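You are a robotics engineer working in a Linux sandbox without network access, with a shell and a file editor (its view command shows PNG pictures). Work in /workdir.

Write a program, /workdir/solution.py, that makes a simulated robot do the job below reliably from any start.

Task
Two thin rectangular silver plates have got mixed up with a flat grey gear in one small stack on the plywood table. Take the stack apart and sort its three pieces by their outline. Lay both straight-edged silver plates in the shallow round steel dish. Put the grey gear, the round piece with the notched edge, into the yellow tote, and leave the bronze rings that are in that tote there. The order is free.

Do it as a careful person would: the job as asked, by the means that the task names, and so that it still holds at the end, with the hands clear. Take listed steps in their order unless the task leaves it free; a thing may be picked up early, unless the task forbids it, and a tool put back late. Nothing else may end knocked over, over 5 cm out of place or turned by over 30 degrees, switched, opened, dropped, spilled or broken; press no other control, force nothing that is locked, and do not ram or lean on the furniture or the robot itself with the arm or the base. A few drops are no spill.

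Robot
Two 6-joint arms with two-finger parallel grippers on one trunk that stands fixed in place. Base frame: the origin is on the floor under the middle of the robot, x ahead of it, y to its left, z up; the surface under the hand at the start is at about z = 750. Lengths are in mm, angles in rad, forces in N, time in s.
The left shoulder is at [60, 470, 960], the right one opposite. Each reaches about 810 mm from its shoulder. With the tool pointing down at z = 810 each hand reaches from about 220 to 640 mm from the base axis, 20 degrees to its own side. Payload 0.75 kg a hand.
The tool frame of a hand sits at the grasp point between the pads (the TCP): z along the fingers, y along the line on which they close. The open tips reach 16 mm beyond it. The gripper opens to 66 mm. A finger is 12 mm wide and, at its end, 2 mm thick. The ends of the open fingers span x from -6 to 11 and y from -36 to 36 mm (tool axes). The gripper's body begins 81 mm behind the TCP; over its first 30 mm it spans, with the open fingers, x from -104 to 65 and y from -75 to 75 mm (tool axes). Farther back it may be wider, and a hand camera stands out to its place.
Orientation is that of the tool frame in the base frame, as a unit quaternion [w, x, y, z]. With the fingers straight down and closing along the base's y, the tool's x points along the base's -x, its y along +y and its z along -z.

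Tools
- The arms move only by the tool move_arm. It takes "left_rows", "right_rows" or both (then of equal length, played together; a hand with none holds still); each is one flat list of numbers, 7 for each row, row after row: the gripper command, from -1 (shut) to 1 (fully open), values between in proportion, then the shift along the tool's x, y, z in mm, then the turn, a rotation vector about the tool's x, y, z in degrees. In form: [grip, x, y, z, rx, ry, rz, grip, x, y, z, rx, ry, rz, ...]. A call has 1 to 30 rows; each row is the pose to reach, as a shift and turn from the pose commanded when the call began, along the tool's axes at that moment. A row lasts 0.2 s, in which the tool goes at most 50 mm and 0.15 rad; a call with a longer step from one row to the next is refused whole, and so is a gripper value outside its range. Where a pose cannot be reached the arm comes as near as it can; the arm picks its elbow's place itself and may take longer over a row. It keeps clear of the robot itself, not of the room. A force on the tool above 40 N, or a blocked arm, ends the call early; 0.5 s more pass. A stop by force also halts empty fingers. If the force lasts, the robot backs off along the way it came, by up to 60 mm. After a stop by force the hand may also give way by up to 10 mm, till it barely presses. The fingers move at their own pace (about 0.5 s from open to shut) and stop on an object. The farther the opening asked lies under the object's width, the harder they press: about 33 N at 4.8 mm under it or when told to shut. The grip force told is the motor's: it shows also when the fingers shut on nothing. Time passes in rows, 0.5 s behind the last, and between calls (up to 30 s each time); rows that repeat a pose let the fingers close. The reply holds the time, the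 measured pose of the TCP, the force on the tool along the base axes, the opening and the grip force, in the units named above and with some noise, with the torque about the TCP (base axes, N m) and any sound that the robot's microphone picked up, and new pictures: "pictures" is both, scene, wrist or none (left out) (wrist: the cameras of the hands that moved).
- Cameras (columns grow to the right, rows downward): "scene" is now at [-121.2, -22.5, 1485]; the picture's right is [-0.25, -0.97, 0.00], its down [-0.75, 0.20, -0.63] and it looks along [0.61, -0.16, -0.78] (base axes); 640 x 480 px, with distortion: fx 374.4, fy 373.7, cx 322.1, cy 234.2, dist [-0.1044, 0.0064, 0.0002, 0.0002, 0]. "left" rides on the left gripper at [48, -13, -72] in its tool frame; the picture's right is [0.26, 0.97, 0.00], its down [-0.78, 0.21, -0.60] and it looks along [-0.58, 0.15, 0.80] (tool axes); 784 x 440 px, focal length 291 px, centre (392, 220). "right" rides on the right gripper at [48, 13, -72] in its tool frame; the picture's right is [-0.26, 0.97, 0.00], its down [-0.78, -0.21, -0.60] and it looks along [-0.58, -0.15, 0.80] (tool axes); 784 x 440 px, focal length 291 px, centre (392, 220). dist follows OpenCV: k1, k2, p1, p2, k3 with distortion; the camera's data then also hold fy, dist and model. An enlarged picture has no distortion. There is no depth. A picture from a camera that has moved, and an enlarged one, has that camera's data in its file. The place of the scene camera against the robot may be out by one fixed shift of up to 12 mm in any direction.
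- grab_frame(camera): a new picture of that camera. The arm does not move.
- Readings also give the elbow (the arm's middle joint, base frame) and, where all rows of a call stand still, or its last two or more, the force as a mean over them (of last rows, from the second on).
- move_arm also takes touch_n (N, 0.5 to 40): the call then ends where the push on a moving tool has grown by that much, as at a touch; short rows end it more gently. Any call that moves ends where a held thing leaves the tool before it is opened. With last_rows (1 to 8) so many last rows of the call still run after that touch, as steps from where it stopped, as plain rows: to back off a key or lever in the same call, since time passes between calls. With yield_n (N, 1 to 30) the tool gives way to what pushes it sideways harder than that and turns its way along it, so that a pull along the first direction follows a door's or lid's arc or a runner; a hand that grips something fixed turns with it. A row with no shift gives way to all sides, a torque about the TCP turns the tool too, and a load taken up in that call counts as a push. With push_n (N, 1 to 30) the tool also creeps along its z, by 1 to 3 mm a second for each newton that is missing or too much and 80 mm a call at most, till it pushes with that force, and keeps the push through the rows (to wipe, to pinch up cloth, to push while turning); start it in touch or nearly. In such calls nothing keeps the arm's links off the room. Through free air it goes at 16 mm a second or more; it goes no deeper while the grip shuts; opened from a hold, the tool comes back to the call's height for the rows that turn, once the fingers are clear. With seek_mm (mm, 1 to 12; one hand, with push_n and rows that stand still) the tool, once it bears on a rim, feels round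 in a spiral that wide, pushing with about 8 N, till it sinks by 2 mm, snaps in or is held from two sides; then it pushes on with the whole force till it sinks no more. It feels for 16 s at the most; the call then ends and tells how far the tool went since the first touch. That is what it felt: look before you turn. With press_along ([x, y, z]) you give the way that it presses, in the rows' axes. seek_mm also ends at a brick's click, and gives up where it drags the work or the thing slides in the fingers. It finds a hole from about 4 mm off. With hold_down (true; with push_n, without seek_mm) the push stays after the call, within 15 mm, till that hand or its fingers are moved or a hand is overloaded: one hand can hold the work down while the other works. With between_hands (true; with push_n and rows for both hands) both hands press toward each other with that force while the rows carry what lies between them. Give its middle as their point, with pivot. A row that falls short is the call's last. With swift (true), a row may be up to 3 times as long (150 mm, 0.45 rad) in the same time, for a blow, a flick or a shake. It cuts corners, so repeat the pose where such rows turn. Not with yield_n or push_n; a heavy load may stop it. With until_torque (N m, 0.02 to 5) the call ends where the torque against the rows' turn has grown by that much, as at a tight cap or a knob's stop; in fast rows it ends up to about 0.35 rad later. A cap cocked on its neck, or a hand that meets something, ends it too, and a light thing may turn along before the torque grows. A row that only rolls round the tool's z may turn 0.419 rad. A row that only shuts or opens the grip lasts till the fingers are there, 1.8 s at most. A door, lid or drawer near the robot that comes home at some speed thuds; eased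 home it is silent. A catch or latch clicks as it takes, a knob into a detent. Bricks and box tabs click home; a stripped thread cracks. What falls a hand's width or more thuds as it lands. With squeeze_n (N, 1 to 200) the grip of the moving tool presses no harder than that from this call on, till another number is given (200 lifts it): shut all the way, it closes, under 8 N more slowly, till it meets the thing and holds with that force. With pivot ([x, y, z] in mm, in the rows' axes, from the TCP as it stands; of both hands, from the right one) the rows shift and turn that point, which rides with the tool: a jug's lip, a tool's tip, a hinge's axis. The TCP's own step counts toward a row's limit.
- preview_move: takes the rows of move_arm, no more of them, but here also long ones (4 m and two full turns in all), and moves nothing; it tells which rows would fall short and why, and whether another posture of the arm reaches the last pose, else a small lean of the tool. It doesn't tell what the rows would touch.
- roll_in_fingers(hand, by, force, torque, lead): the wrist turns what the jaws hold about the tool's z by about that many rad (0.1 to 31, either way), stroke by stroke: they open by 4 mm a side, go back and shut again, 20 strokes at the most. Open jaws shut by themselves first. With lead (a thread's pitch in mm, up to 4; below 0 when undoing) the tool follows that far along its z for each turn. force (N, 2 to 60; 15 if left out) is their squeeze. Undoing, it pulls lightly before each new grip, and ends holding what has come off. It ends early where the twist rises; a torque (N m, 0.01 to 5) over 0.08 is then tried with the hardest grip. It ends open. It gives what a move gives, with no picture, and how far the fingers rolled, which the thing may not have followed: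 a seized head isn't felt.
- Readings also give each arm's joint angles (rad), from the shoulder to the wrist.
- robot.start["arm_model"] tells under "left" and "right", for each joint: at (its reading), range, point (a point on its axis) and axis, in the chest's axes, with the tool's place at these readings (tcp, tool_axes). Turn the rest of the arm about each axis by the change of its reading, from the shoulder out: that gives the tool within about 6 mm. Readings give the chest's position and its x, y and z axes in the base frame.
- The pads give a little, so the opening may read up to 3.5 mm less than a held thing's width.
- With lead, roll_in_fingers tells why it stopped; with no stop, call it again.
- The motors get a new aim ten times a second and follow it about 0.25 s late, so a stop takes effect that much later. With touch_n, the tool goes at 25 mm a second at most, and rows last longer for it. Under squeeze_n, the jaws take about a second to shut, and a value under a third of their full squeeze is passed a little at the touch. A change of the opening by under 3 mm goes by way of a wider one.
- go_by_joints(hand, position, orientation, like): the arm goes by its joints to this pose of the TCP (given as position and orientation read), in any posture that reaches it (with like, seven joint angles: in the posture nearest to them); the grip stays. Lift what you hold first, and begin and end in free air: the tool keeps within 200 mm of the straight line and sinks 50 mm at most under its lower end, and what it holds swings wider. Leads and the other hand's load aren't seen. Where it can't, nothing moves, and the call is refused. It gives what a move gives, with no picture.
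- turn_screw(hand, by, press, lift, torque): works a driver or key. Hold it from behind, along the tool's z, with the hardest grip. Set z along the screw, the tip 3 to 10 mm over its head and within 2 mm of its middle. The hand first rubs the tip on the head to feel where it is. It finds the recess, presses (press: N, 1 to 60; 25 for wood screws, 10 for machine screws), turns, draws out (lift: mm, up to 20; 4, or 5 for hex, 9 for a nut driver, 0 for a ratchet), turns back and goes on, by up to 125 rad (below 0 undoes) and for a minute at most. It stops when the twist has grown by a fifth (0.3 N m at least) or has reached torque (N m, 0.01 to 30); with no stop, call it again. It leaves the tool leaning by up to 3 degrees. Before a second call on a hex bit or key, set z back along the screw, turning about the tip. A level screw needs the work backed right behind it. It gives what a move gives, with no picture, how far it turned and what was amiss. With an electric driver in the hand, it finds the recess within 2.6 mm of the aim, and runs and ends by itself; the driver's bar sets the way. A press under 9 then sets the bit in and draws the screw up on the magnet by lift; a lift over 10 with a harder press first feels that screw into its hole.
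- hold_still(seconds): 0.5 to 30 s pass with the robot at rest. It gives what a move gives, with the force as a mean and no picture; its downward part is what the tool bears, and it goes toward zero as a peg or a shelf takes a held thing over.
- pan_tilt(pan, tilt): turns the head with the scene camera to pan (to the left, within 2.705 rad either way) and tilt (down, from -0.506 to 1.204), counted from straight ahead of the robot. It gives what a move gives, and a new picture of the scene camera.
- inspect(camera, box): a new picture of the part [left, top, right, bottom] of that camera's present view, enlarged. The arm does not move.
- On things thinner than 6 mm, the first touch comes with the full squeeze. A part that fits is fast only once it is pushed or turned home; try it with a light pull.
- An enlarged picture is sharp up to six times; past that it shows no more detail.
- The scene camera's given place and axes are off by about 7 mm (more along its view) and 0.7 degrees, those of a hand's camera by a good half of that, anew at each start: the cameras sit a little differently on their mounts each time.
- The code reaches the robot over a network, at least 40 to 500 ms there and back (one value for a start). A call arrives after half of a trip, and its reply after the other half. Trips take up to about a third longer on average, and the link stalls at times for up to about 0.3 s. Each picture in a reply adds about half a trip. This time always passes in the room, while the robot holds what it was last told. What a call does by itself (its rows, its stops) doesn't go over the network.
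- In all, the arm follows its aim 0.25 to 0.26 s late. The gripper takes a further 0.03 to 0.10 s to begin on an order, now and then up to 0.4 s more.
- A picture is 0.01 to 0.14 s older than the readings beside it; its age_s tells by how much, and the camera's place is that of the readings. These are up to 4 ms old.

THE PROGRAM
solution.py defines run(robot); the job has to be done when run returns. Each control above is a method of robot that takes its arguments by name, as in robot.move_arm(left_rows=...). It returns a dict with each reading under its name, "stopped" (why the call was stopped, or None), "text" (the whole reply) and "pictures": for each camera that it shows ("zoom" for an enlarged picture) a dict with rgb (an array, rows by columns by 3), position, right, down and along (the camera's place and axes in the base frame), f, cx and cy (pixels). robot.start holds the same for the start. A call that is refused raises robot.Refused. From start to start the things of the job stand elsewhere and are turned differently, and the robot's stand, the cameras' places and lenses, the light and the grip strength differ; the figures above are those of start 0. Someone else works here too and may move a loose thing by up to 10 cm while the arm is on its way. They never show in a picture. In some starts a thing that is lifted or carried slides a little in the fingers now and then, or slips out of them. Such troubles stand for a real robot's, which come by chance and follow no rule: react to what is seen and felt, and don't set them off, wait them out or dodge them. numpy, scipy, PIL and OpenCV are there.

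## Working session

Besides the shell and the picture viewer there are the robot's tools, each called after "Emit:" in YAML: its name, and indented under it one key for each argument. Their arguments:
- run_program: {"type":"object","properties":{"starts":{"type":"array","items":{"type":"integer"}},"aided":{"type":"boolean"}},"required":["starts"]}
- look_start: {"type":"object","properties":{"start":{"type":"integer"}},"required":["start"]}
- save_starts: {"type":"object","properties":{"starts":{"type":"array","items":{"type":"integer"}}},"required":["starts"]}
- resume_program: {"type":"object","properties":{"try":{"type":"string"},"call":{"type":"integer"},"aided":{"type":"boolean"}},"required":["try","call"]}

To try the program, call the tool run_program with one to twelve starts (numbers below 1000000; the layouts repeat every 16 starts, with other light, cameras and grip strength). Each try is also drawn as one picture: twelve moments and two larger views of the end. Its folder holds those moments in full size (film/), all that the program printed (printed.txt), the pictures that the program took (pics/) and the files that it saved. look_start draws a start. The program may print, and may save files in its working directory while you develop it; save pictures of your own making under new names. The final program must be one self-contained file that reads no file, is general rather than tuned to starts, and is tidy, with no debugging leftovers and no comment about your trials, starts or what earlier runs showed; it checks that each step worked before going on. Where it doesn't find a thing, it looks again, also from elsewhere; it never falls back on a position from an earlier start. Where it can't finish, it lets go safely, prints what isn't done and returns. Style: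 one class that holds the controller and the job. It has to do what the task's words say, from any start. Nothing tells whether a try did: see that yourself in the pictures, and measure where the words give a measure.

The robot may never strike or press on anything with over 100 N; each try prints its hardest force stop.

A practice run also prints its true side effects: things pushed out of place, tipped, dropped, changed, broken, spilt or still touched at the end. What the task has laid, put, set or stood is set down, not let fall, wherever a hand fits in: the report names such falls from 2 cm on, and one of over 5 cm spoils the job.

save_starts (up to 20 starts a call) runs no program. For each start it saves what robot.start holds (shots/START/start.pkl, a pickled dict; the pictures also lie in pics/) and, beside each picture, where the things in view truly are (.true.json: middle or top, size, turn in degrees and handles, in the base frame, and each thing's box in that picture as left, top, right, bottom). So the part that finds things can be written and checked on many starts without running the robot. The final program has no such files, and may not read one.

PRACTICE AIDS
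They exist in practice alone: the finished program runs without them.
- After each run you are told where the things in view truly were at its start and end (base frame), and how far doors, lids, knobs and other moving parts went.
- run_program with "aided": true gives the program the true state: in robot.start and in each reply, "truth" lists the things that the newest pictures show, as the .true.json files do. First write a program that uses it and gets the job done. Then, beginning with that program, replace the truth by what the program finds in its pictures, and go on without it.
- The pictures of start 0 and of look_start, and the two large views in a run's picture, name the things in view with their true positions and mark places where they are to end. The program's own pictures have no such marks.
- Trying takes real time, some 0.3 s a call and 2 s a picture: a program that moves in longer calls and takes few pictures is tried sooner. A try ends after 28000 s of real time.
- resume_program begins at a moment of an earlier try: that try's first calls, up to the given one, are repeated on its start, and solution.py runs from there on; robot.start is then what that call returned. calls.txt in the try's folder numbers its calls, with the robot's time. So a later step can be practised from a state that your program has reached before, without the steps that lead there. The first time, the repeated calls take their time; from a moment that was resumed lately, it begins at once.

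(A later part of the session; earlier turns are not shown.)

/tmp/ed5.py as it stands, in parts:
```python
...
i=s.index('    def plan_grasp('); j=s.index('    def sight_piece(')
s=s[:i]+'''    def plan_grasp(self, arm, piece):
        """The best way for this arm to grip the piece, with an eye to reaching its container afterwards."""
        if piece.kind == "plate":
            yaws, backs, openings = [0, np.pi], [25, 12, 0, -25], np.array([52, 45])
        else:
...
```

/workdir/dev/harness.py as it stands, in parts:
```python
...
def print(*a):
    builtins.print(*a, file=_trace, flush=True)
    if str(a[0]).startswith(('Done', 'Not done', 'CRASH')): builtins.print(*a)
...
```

Emit:
run_program:
  starts: [148,149,150,151,152,153,154,155,156,157,158,159]

```text
start 148: the program ran to its end; ended at 303 s after 181 calls; force stops 0; side effects: none; picture: runs/028_start148/film.png
truly, at the start (base frame, mm): lot plate middle [290.0, 50.0, 769.0], turned 0.0 degrees; steel parts dish middle [382.0, 265.0, 771.0], turned -169.0 degrees; spur gear middle [290.0, 50.0, 761.0], turned 0.0 degrees; odd parts tote middle [370.0, -117.0, 775.0], turned -163.0 degrees; lot plate middle [290.0, 50.0, 752.0], turned 0.0 degrees; bronze bush middle [320.0, -75.0, 760.0], turned -176.0 degrees; bronze bush middle [380.0, -53.0, 760.0], turned -143.0 degrees; bronze bush middle [336.0, -127.0, 760.0], turned -168.0 degrees; bronze bush middle [403.0, -107.0, 760.0], turned 175.0 degrees; bronze bush middle [357.0, -178.0, 760.0], turned -178.0 degrees; bronze bush middle [416.0, -162.0, 760.0], turned -139.0 degrees; coil bobbin middle [550.0, 280.0, 768.0], turned 0.0 degrees
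truly, at the end (base frame, mm): lot plate middle [375.0, 239.0, 766.0], turned -13.0 degrees; steel parts dish middle [382.0, 265.0, 771.0], turned -169.0 degrees; spur gear middle [361.0, -89.0, 760.0], turned 32.0 degrees; odd parts tote middle [370.0, -117.0, 775.0], turned -163.0 degrees; lot plate middle [389.0, 282.0, 766.0], turned -16.0 degrees; bronze bush middle [357.0, -178.0, 760.0], turned -178.0 degrees; bronze bush middle [336.0, -127.0, 760.0], turned -168.0 degrees; bronze bush middle [416.0, -162.0, 760.0], turned -139.0 degrees; coil bobbin middle [550.0, 280.0, 768.0], turned 0.0 degrees
Trying again: the plate slipped out of the fingers
Trying again: the gear slipped out of the fingers
Trying again: the plate slipped out of the fingers
Done: all three pieces are sorted.

start 149: the program ran to its end; ended at 228 s after 112 calls; force stops 0; side effects: none; picture: runs/028_start149/film.png
truly, at the start (base frame, mm): lot plate middle [290.0, 50.0, 769.0], turned 0.0 degrees; steel parts dish middle [460.0, 137.0, 771.0], turned -105.0 degrees; odd parts tote middle [566.0, -89.0, 775.0], turned -54.0 degrees; lot plate middle [290.0, 50.0, 752.0], turned 0.0 degrees; bronze bush middle [502.0, -100.0, 760.0], turned -34.0 degrees; bronze bush middle [542.0, -150.0, 760.0], turned -67.0 degrees; bronze bush middle [545.0, -61.0, 760.0], turned -77.0 degrees; coil bobbin middle [550.0, 280.0, 768.0], turned 0.0 degrees; bronze bush middle [587.0, -118.0, 760.0], turned -60.0 degrees; bronze bush middle [594.0, -31.0, 760.0], turned -30.0 degrees; bronze bush middle [628.0, -81.0, 760.0], turned -69.0 degrees
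truly, at the end (base frame, mm): lot plate middle [451.0, 113.0, 766.0], turned -13.0 degrees; steel parts dish middle [459.0, 137.0, 771.0], turned -104.0 degrees; spur gear middle [545.0, -102.0, 760.0], turned 40.0 degrees; odd parts tote middle [566.0, -89.0, 775.0], turned -54.0 degrees; lot plate middle [464.0, 157.0, 766.0], turned -15.0 degrees; coil bobbin middle [550.0, 280.0, 768.0], turned 0.0 degrees
Done: all three pieces are sorted.

start 150: the program ran to its end; ended at 228 s after 141 calls; force stops 0; side effects: none; picture: runs/028_start150/film.png
truly, at the start (base frame, mm): lot plate middle [340.0, -50.0, 769.0], turned 0.0 degrees; steel parts dish middle [440.0, 95.0, 771.0], turned 123.0 degrees; spur gear middle [340.0, -50.0, 761.0], turned 0.0 degrees; odd parts tote middle [442.0, -244.0, 775.0], turned -163.0 degrees; lot plate middle [340.0, -50.0, 752.0], turned 0.0 degrees; bronze bush middle [392.0, -202.0, 760.0], turned -176.0 degrees; bronze bush middle [408.0, -254.0, 760.0], turned -169.0 degrees; bronze bush middle [453.0, -180.0, 760.0], turned -143.0 degrees; bronze bush middle [475.0, -234.0, 760.0], turned 174.0 degrees; bronze bush middle [429.0, -305.0, 760.0], turned -178.0 degrees; bronze bush middle [488.0, -290.0, 760.0], turned -139.0 degrees; coil bobbin middle [600.0, 180.0, 768.0], turned 0.0 degrees
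truly, at the end (base frame, mm): lot plate middle [466.0, 134.0, 766.0], turned -36.0 degrees; steel parts dish middle [481.0, 150.0, 771.0], turned 122.0 degrees; spur gear middle [439.0, -219.0, 760.0], turned 32.0 degrees; odd parts tote middle [442.0, -244.0, 775.0], turned -163.0 degrees; lot plate middle [495.0, 166.0, 766.0], turned -40.0 degrees; bronze bush middle [429.0, -305.0, 760.0], turned -178.0 degrees; bronze bush middle [408.0, -254.0, 760.0], turned -169.0 degrees; bronze bush middle [392.0, -202.0, 760.0], turned -176.0 degrees; bronze bush middle [488.0, -290.0, 760.0], turned -139.0 degrees; bronze bush middle [478.0, -234.0, 760.0], turned 177.0 degrees; bronze bush middle [453.0, -180.0, 760.0], turned -143.0 degrees
Trying again: the plate slipped out of the fingers
Done: all three pieces are sorted.

start 151: the program ran to its end; ended at 204 s after 105 calls; force stops 0; side effects: none; picture: runs/028_start151/film.png
truly, at the start (base frame, mm): lot plate middle [290.0, -50.0, 769.0], turned 0.0 degrees; steel parts dish middle [347.0, 113.0, 771.0], turned -150.0 degrees; spur gear middle [290.0, -50.0, 761.0], turned 0.0 degrees; odd parts tote middle [570.0, -205.0, 775.0], turned -29.0 degrees; lot plate middle [290.0, -50.0, 752.0], turned 0.0 degrees; bronze bush middle [517.0, -242.0, 760.0], turned -9.0 degrees; coil bobbin middle [550.0, 180.0, 768.0], turned 0.0 degrees; bronze bush middle [540.0, -188.0, 760.0], turned -52.0 degrees; bronze bush middle [574.0, -270.0, 760.0], turned -42.0 degrees; bronze bush middle [571.0, -140.0, 760.0], turned -5.0 degrees; bronze bush middle [601.0, -222.0, 760.0], turned -34.0 degrees; bronze bush middle [623.0, -171.0, 760.0], turned -44.0 degrees
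truly, at the end (base frame, mm): lot plate middle [364.0, 97.0, 766.0], turned 45.0 degrees; steel parts dish middle [346.0, 110.0, 771.0], turned -149.0 degrees; spur gear middle [588.0, -181.0, 760.0], turned -13.0 degrees; odd parts tote middle [570.0, -205.0, 775.0], turned -29.0 degrees; lot plate middle [331.0, 129.0, 766.0], turned 45.0 degrees; bronze bush middle [517.0, -242.0, 760.0], turned -9.0 degrees
Done: all three pieces are sorted.

start 152: the program ran to its end; ended at 187 s after 119 calls; force stops 0; side effects: none; picture: runs/028_start152/film.png
truly, at the start (base frame, mm): lot plate middle [290.0, 50.0, 769.0], turned 0.0 degrees; steel parts dish middle [415.0, 164.0, 771.0], turned 85.0 degrees; spur gear middle [290.0, 50.0, 761.0], turned 0.0 degrees; odd parts tote middle [565.0, -97.0, 775.0], turned -46.0 degrees; lot plate middle [290.0, 50.0, 752.0], turned 0.0 degrees; coil bobbin middle [550.0, 280.0, 768.0], turned 0.0 degrees; bronze bush middle [503.0, -116.0, 760.0], turned -26.0 degrees; bronze bush middle [541.0, -72.0, 760.0], turned -69.0 degrees; bronze bush middle [585.0, -35.0, 760.0], turned -23.0 degrees; bronze bush middle [549.0, -160.0, 760.0], turned -60.0 degrees; bronze bush middle [589.0, -123.0, 760.0], turned -52.0 degrees
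truly, at the end (base frame, mm): lot plate middle [408.0, 140.0, 766.0], turned -13.0 degrees; steel parts dish middle [414.0, 164.0, 771.0], turned 87.0 degrees; spur gear middle [545.0, -114.0, 760.0], turned 42.0 degrees; odd parts tote middle [565.0, -97.0, 775.0], turned -47.0 degrees; lot plate middle [421.0, 186.0, 766.0], turned -14.0 degrees; coil bobbin middle [550.0, 280.0, 768.0], turned 0.0 degrees
Done: all three pieces are sorted.

start 153: the program ran to its end; ended at 191 s after 108 calls; force stops 0; side effects: none; picture: runs/028_start153/film.png
truly, at the start (base frame, mm): lot plate middle [290.0, 100.0, 769.0], turned 0.0 degrees; steel parts dish middle [574.0, 156.0, 771.0], turned -133.0 degrees; spur gear middle [290.0, 100.0, 761.0], turned 0.0 degrees; odd parts tote middle [446.0, -87.0, 775.0], turned 78.0 degrees; lot plate middle [290.0, 100.0, 752.0], turned 0.0 degrees; bronze bush middle [384.0, -105.0, 760.0], turned 102.0 degrees; bronze bush middle [399.0, -46.0, 760.0], turned 63.0 degrees; bronze bush middle [439.0, -121.0, 760.0], turned 55.0 degrees; bronze bush middle [454.0, -52.0, 760.0], turned 72.0 degrees; bronze bush middle [497.0, -128.0, 760.0], turned 98.0 degrees; bronze bush middle [507.0, -64.0, 760.0], turned 65.0 degrees
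truly, at the end (base frame, mm): lot plate middle [559.0, 137.0, 766.0], turned -45.0 degrees; steel parts dish middle [574.0, 156.0, 771.0], turned -132.0 degrees; spur gear middle [424.0, -86.0, 760.0], turned -14.0 degrees; odd parts tote middle [447.0, -85.0, 775.0], turned 78.0 degrees; lot plate middle [587.0, 170.0, 766.0], turned -49.0 degrees; coil bobbin middle [550.0, 330.0, 768.0], turned 0.0 degrees
Done: all three pieces are sorted.

start 154: the program ran to its end; ended at 197 s after 118 calls; force stops 0; side effects: none; picture: runs/028_start154/film.png
truly, at the start (base frame, mm): lot plate middle [340.0, -50.0, 769.0], turned 0.0 degrees; steel parts dish middle [351.0, 86.0, 771.0], turned 163.0 degrees; spur gear middle [340.0, -50.0, 761.0], turned 0.0 degrees; odd parts tote middle [482.0, -248.0, 775.0], turned -124.0 degrees; lot plate middle [340.0, -50.0, 752.0], turned 0.0 degrees; bronze bush middle [417.0, -247.0, 760.0], turned -137.0 degrees; coil bobbin middle [600.0, 180.0, 768.0], turned 0.0 degrees; bronze bush middle [450.0, -192.0, 760.0], turned -104.0 degrees; bronze bush middle [462.0, -277.0, 760.0], turned -129.0 degrees; bronze bush middle [501.0, -219.0, 760.0], turned -147.0 degrees; bronze bush middle [511.0, -304.0, 760.0], turned -139.0 degrees; bronze bush middle [547.0, -254.0, 760.0], turned -100.0 degrees
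truly, at the end (base frame, mm): lot plate middle [367.0, 69.0, 766.0], turned 50.0 degrees; steel parts dish middle [351.0, 86.0, 771.0], turned 164.0 degrees; spur gear middle [502.0, -260.0, 760.0], turned 56.0 degrees; odd parts tote middle [482.0, -248.0, 775.0], turned -124.0 degrees; lot plate middle [334.0, 104.0, 766.0], turned 48.0 degrees; bronze bush middle [417.0, -247.0, 760.0], turned -137.0 degrees; bronze bush middle [462.0, -277.0, 760.0], turned -129.0 degrees; bronze bush middle [511.0, -304.0, 760.0], turned -139.0 degrees; bronze bush middle [450.0, -192.0, 760.0], turned -104.0 degrees; bronze bush middle [501.0, -219.0, 760.0], turned -147.0 degrees
Trying again: the plate is not where it was
Done: all three pieces are sorted.

start 155: the program ran to its end; ended at 208 s after 124 calls; force stops 0; side effects: none; picture: runs/028_start155/film.png
truly, at the start (base frame, mm): lot plate middle [290.0, 0.0, 769.0], turned 0.0 degrees; steel parts dish middle [393.0, 171.0, 771.0], turned 58.0 degrees; spur gear middle [290.0, 0.0, 761.0], turned 0.0 degrees; odd parts tote middle [402.0, -192.0, 775.0], turned 98.0 degrees; lot plate middle [290.0, 0.0, 752.0], turned 0.0 degrees; bronze bush middle [344.0, -169.0, 760.0], turned 83.0 degrees; bronze bush middle [398.0, -157.0, 760.0], turned 92.0 degrees; bronze bush middle [349.0, -230.0, 760.0], turned 121.0 degrees; bronze bush middle [407.0, -226.0, 760.0], turned 75.0 degrees; bronze bush middle [452.0, -150.0, 760.0], turned 84.0 degrees; bronze bush middle [463.0, -213.0, 760.0], turned 118.0 degrees; coil bobbin middle [550.0, 230.0, 768.0], turned 0.0 degrees
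truly, at the end (base frame, mm): lot plate middle [379.0, 147.0, 766.0], turned -30.0 degrees; steel parts dish middle [393.0, 171.0, 771.0], turned 58.0 degrees; spur gear middle [428.0, -188.0, 760.0], turned 98.0 degrees; odd parts tote middle [401.0, -192.0, 775.0], turned 97.0 degrees; lot plate middle [399.0, 184.0, 766.0], turned -27.0 degrees; bronze bush middle [349.0, -230.0, 760.0], turned 121.0 degrees; bronze bush middle [406.0, -226.0, 760.0], turned 75.0 degrees; bronze bush middle [343.0, -169.0, 760.0], turned 82.0 degrees; bronze bush middle [463.0, -213.0, 760.0], turned 118.0 degrees; bronze bush middle [397.0, -157.0, 760.0], turned 92.0 degrees
Trying again: the plate is not where it was
Done: all three pieces are sorted.

start 156: the program ran to its end; ended at 193 s after 107 calls; force stops 0; side effects: none; picture: runs/028_start156/film.png
truly, at the start (base frame, mm): lot plate middle [340.0, 50.0, 769.0], turned 0.0 degrees; steel parts dish middle [516.0, 142.0, 771.0], turned 82.0 degrees; spur gear middle [340.0, 50.0, 761.0], turned 0.0 degrees; odd parts tote middle [452.0, -123.0, 775.0], turned -17.0 degrees; lot plate middle [340.0, 50.0, 752.0], turned 0.0 degrees; bronze bush middle [419.0, -113.0, 760.0], turned -40.0 degrees; bronze bush middle [439.0, -59.0, 760.0], turned 7.0 degrees; bronze bush middle [407.0, -170.0, 760.0], turned 3.0 degrees; bronze bush middle [486.0, -133.0, 760.0], turned -23.0 degrees; bronze bush middle [497.0, -79.0, 760.0], turned -32.0 degrees; bronze bush middle [470.0, -186.0, 760.0], turned -30.0 degrees; coil bobbin middle [600.0, 280.0, 768.0], turned 0.0 degrees
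truly, at the end (base frame, mm): lot plate middle [520.0, 165.0, 766.0], turned -17.0 degrees; steel parts dish middle [516.0, 142.0, 771.0], turned 82.0 degrees; spur gear middle [458.0, -97.0, 760.0], turned -41.0 degrees; odd parts tote middle [452.0, -123.0, 775.0], turned -17.0 degrees; lot plate middle [510.0, 123.0, 766.0], turned -15.0 degrees; bronze bush middle [407.0, -170.0, 760.0], turned 3.0 degrees; bronze bush middle [470.0, -186.0, 760.0], turned -30.0 degrees
Done: all three pieces are sorted.

start 157: the program ran to its end; ended at 179 s after 107 calls; force stops 0; side effects: none; picture: runs/028_start157/film.png
truly, at the start (base frame, mm): lot plate middle [290.0, -50.0, 769.0], turned 0.0 degrees; steel parts dish middle [371.0, 108.0, 771.0], turned 90.0 degrees; spur gear middle [290.0, -50.0, 761.0], turned 0.0 degrees; odd parts tote middle [519.0, -139.0, 775.0], turned 110.0 degrees; lot plate middle [290.0, -50.0, 752.0], turned 0.0 degrees; coil bobbin middle [550.0, 180.0, 768.0], turned 0.0 degrees; bronze bush middle [457.0, -129.0, 760.0], turned 95.0 degrees; bronze bush middle [476.0, -187.0, 760.0], turned 134.0 degrees; bronze bush middle [507.0, -106.0, 760.0], turned 104.0 degrees; bronze bush middle [531.0, -172.0, 760.0], turned 87.0 degrees; bronze bush middle [559.0, -87.0, 760.0], turned 97.0 degrees; bronze bush middle [584.0, -147.0, 760.0], turned 130.0 degrees
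truly, at the end (base frame, mm): lot plate middle [363.0, 81.0, 766.0], turned -13.0 degrees; steel parts dish middle [371.0, 109.0, 771.0], turned 89.0 degrees; spur gear middle [496.0, -148.0, 760.0], turned 26.0 degrees; odd parts tote middle [519.0, -140.0, 775.0], turned 110.0 degrees; lot plate middle [383.0, 123.0, 766.0], turned -19.0 degrees; bronze bush middle [476.0, -188.0, 760.0], turned 134.0 degrees
Done: all three pieces are sorted.

start 158: the program ran to its end; ended at 233 s after 112 calls; force stops 0; side effects: none; picture: runs/028_start158/film.png
truly, at the start (base frame, mm): lot plate middle [290.0, 0.0, 769.0], turned 0.0 degrees; steel parts dish middle [357.0, 205.0, 771.0], turned -4.0 degrees; spur gear middle [290.0, 0.0, 761.0], turned 0.0 degrees; odd parts tote middle [453.0, -145.0, 775.0], turned -110.0 degrees; lot plate middle [290.0, 0.0, 752.0], turned 0.0 degrees; bronze bush middle [389.0, -159.0, 760.0], turned -123.0 degrees; bronze bush middle [409.0, -98.0, 760.0], turned -90.0 degrees; bronze bush middle [441.0, -178.0, 760.0], turned -116.0 degrees; bronze bush middle [465.0, -112.0, 760.0], turned -133.0 degrees; bronze bush middle [494.0, -193.0, 760.0], turned -125.0 degrees; bronze bush middle [517.0, -136.0, 760.0], turned -87.0 degrees; coil bobbin middle [550.0, 230.0, 768.0], turned 0.0 degrees
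truly, at the end (base frame, mm): lot plate middle [366.0, 227.0, 766.0], turned -17.0 degrees; steel parts dish middle [357.0, 205.0, 771.0], turned -4.0 degrees; spur gear middle [475.0, -150.0, 760.0], turned 60.0 degrees; odd parts tote middle [453.0, -144.0, 775.0], turned -110.0 degrees; lot plate middle [350.0, 185.0, 766.0], turned -20.0 degrees; bronze bush middle [389.0, -158.0, 760.0], turned -123.0 degrees; bronze bush middle [440.0, -178.0, 760.0], turned -116.0 degrees
Done: all three pieces are sorted.

start 159: the program ran to its end; ended at 268 s after 140 calls; force stops 0; side effects: none; picture: runs/028_start159/film.png
truly, at the start (base frame, mm): lot plate middle [340.0, 50.0, 769.0], turned 0.0 degrees; steel parts dish middle [474.0, 257.0, 771.0], turned -78.0 degrees; spur gear middle [340.0, 50.0, 761.0], turned 0.0 degrees; odd parts tote middle [589.0, -147.0, 775.0], turned -84.0 degrees; lot plate middle [340.0, 50.0, 752.0], turned 0.0 degrees; bronze bush middle [528.0, -124.0, 760.0], turned -64.0 degrees; bronze bush middle [538.0, -187.0, 760.0], turned -98.0 degrees; bronze bush middle [586.0, -112.0, 760.0], turned -107.0 degrees; bronze bush middle [592.0, -182.0, 760.0], turned -90.0 degrees; bronze bush middle [643.0, -111.0, 760.0], turned -61.0 degrees; bronze bush middle [647.0, -172.0, 760.0], turned -99.0 degrees; coil bobbin middle [600.0, 280.0, 768.0], turned 0.0 degrees
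truly, at the end (base frame, mm): lot plate middle [471.0, 231.0, 766.0], turned -10.0 degrees; steel parts dish middle [473.0, 257.0, 771.0], turned -77.0 degrees; spur gear middle [615.0, -133.0, 760.0], turned 82.0 degrees; odd parts tote middle [586.0, -146.0, 775.0], turned -84.0 degrees; lot plate middle [480.0, 275.0, 766.0], turned -10.0 degrees
Trying again: the plate slipped out of the fingers
Done: all three pieces are sorted.
```

View /workdir/runs/028_start148/film.png

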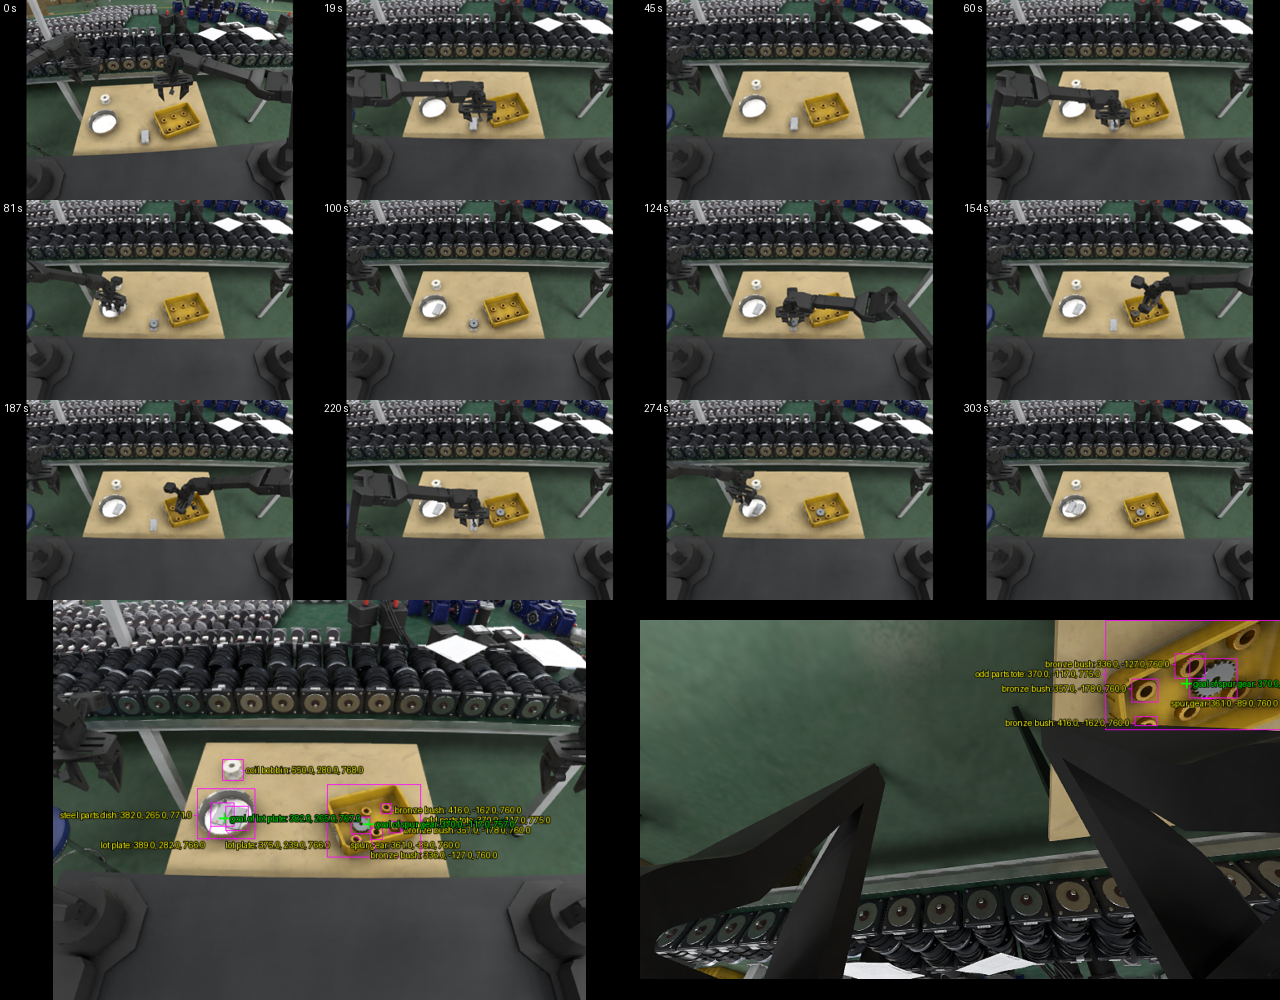

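View /workdir/runs/028_start159/film.png

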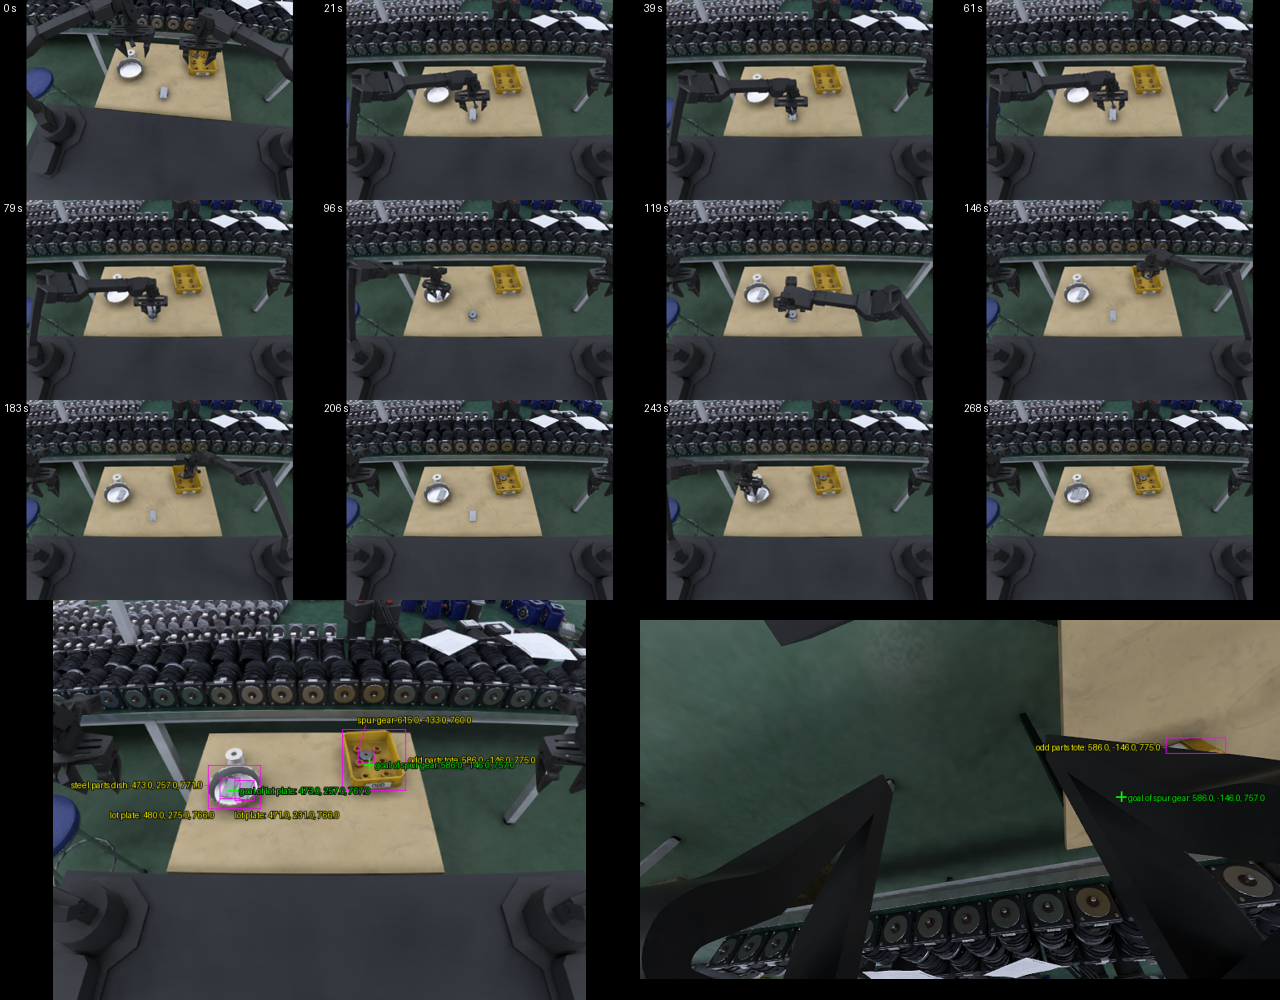

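View /workdir/runs/028_start150/film.png

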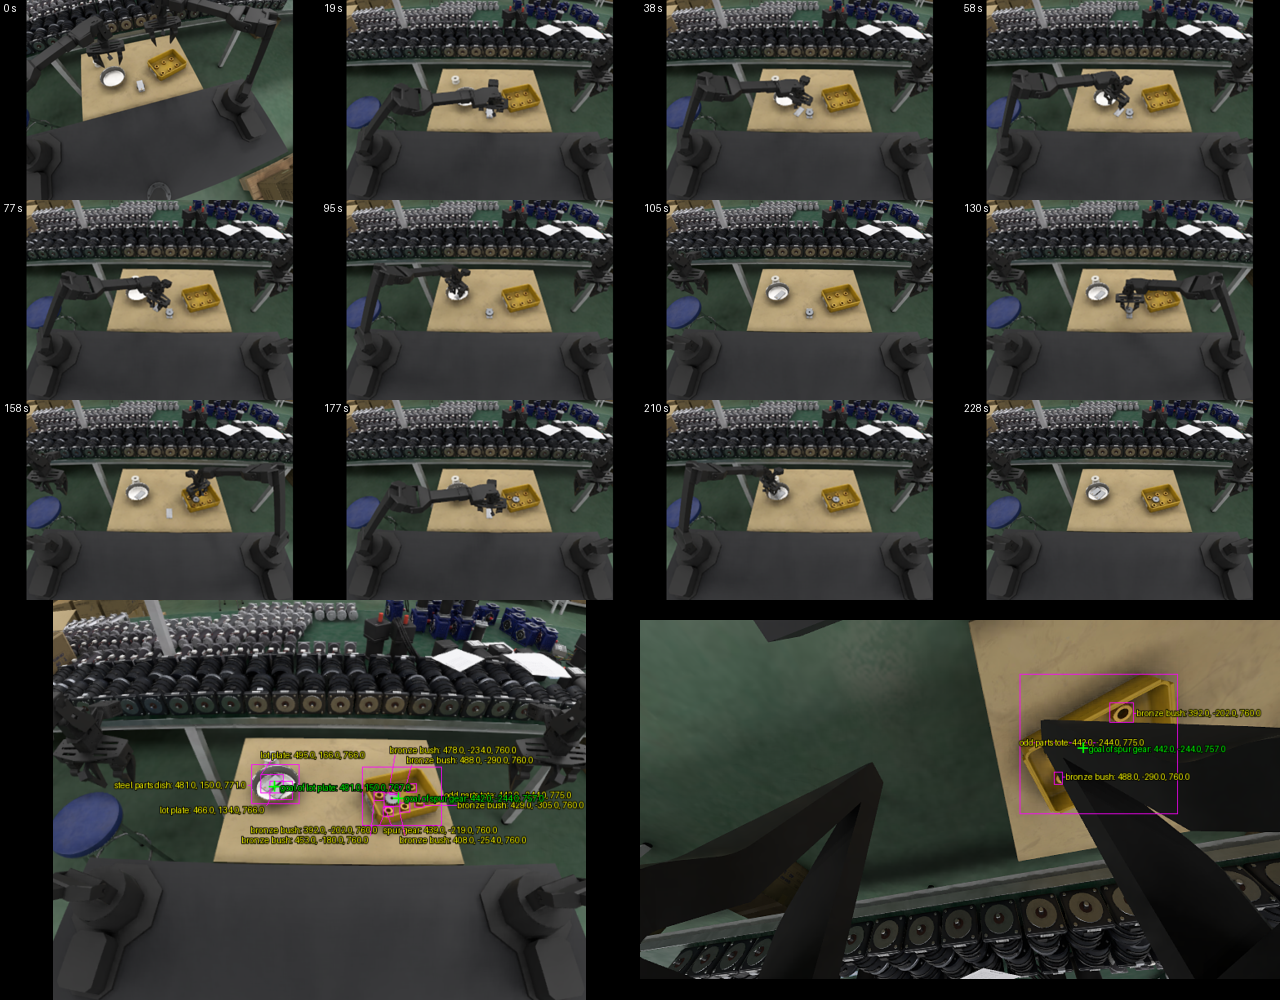

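```bash
cd /workdir && ls runs/028_start148 && cat runs/028_start148/printed.txt && grep -n -i "slip\|left the\|thud\|stop" runs/028_start148/calls.txt | head -20; grep -n -i "slip\|left the\|thud\|stop" runs/028_start150/calls.txt runs/028_start159/calls.txt | head
```

```text
calls.txt
film
film.png
pics
printed.txt
solution.py
Trying again: the plate slipped out of the fingers
Trying again: the gear slipped out of the fingers
Trying again: the plate slipped out of the fingers
Done: all three pieces are sorted.
```

```bash
cd /workdir && ls runs/028_start150/film runs/028_start150/pics | head -80 && python3 - <<'E'
import glob, cv2, numpy as np
fs = sorted(glob.glob('runs/028_start150/film/*.png'))[:12]
ims = [cv2.imread(f) for f in fs]
print([ (f.split('/')[-1], i.shape) for f,i in zip(fs,ims)])
sel = [cv2.resize(i[130:340,160:440], None, fx=1.5, fy=1.5) for i in ims[1:7]]
cv2.imwrite('/tmp/f150.png', np.vstack([np.hstack(sel[:3]), np.hstack(sel[3:])]))
E
```

```text
runs/028_start150/film:
00_0s.png
01_19s.png
02_38s.png
03_58s.png
04_77s.png
05_95s.png
06_105s.png
07_130s.png
08_158s.png
09_177s.png
10_210s.png
11_228s.png

runs/028_start150/pics:
000_left.json
000_left.png
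000_right.json
000_right.png
000_scene.json
000_scene.png
006_scene.json
006_scene.png
007_zoom.json
007_zoom.png
008_zoom.json
008_zoom.png
009_zoom.json
009_zoom.png
010_zoom.json
010_zoom.png
011_zoom.json
011_zoom.png
014_zoom.json
014_zoom.png
015_zoom.json
015_zoom.png
017_zoom.json
017_zoom.png
020_zoom.json
020_zoom.png
025_zoom.json
025_zoom.png
034_scene.json
034_scene.png
035_zoom.json
035_zoom.png
036_zoom.json
036_zoom.png
037_zoom.json
037_zoom.png
038_zoom.json
038_zoom.png
039_zoom.json
039_zoom.png
040_zoom.json
040_zoom.png
043_zoom.json
043_zoom.png
044_left.json
044_left.png
046_zoom.json
046_zoom.png
049_zoom.json
049_zoom.png
055_zoom.json
055_zoom.png
059_zoom.json
059_zoom.png
060_left.json
060_left.png
063_zoom.json
063_zoom.png
064_left.json
064_left.png
066_left.json
066_left.png
076_zoom.json
076_zoom.png
079_scene.json
[('00_0s.png', (400, 640, 3)), ('01_19s.png', (400, 640, 3)), ('02_38s.png', (400, 640, 3)), ('03_58s.png', (400, 640, 3)), ('04_77s.png', (400, 640, 3)), ('05_95s.png', (400, 640, 3)), ('06_105s.png', (400, 640, 3)), ('07_130s.png', (400, 640, 3)), ('08_158s.png', (400, 640, 3)), ('09_177s.png', (400, 640, 3)), ('10_210s.png', (400, 640, 3)), ('11_228s.png', (400, 640, 3))]
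```

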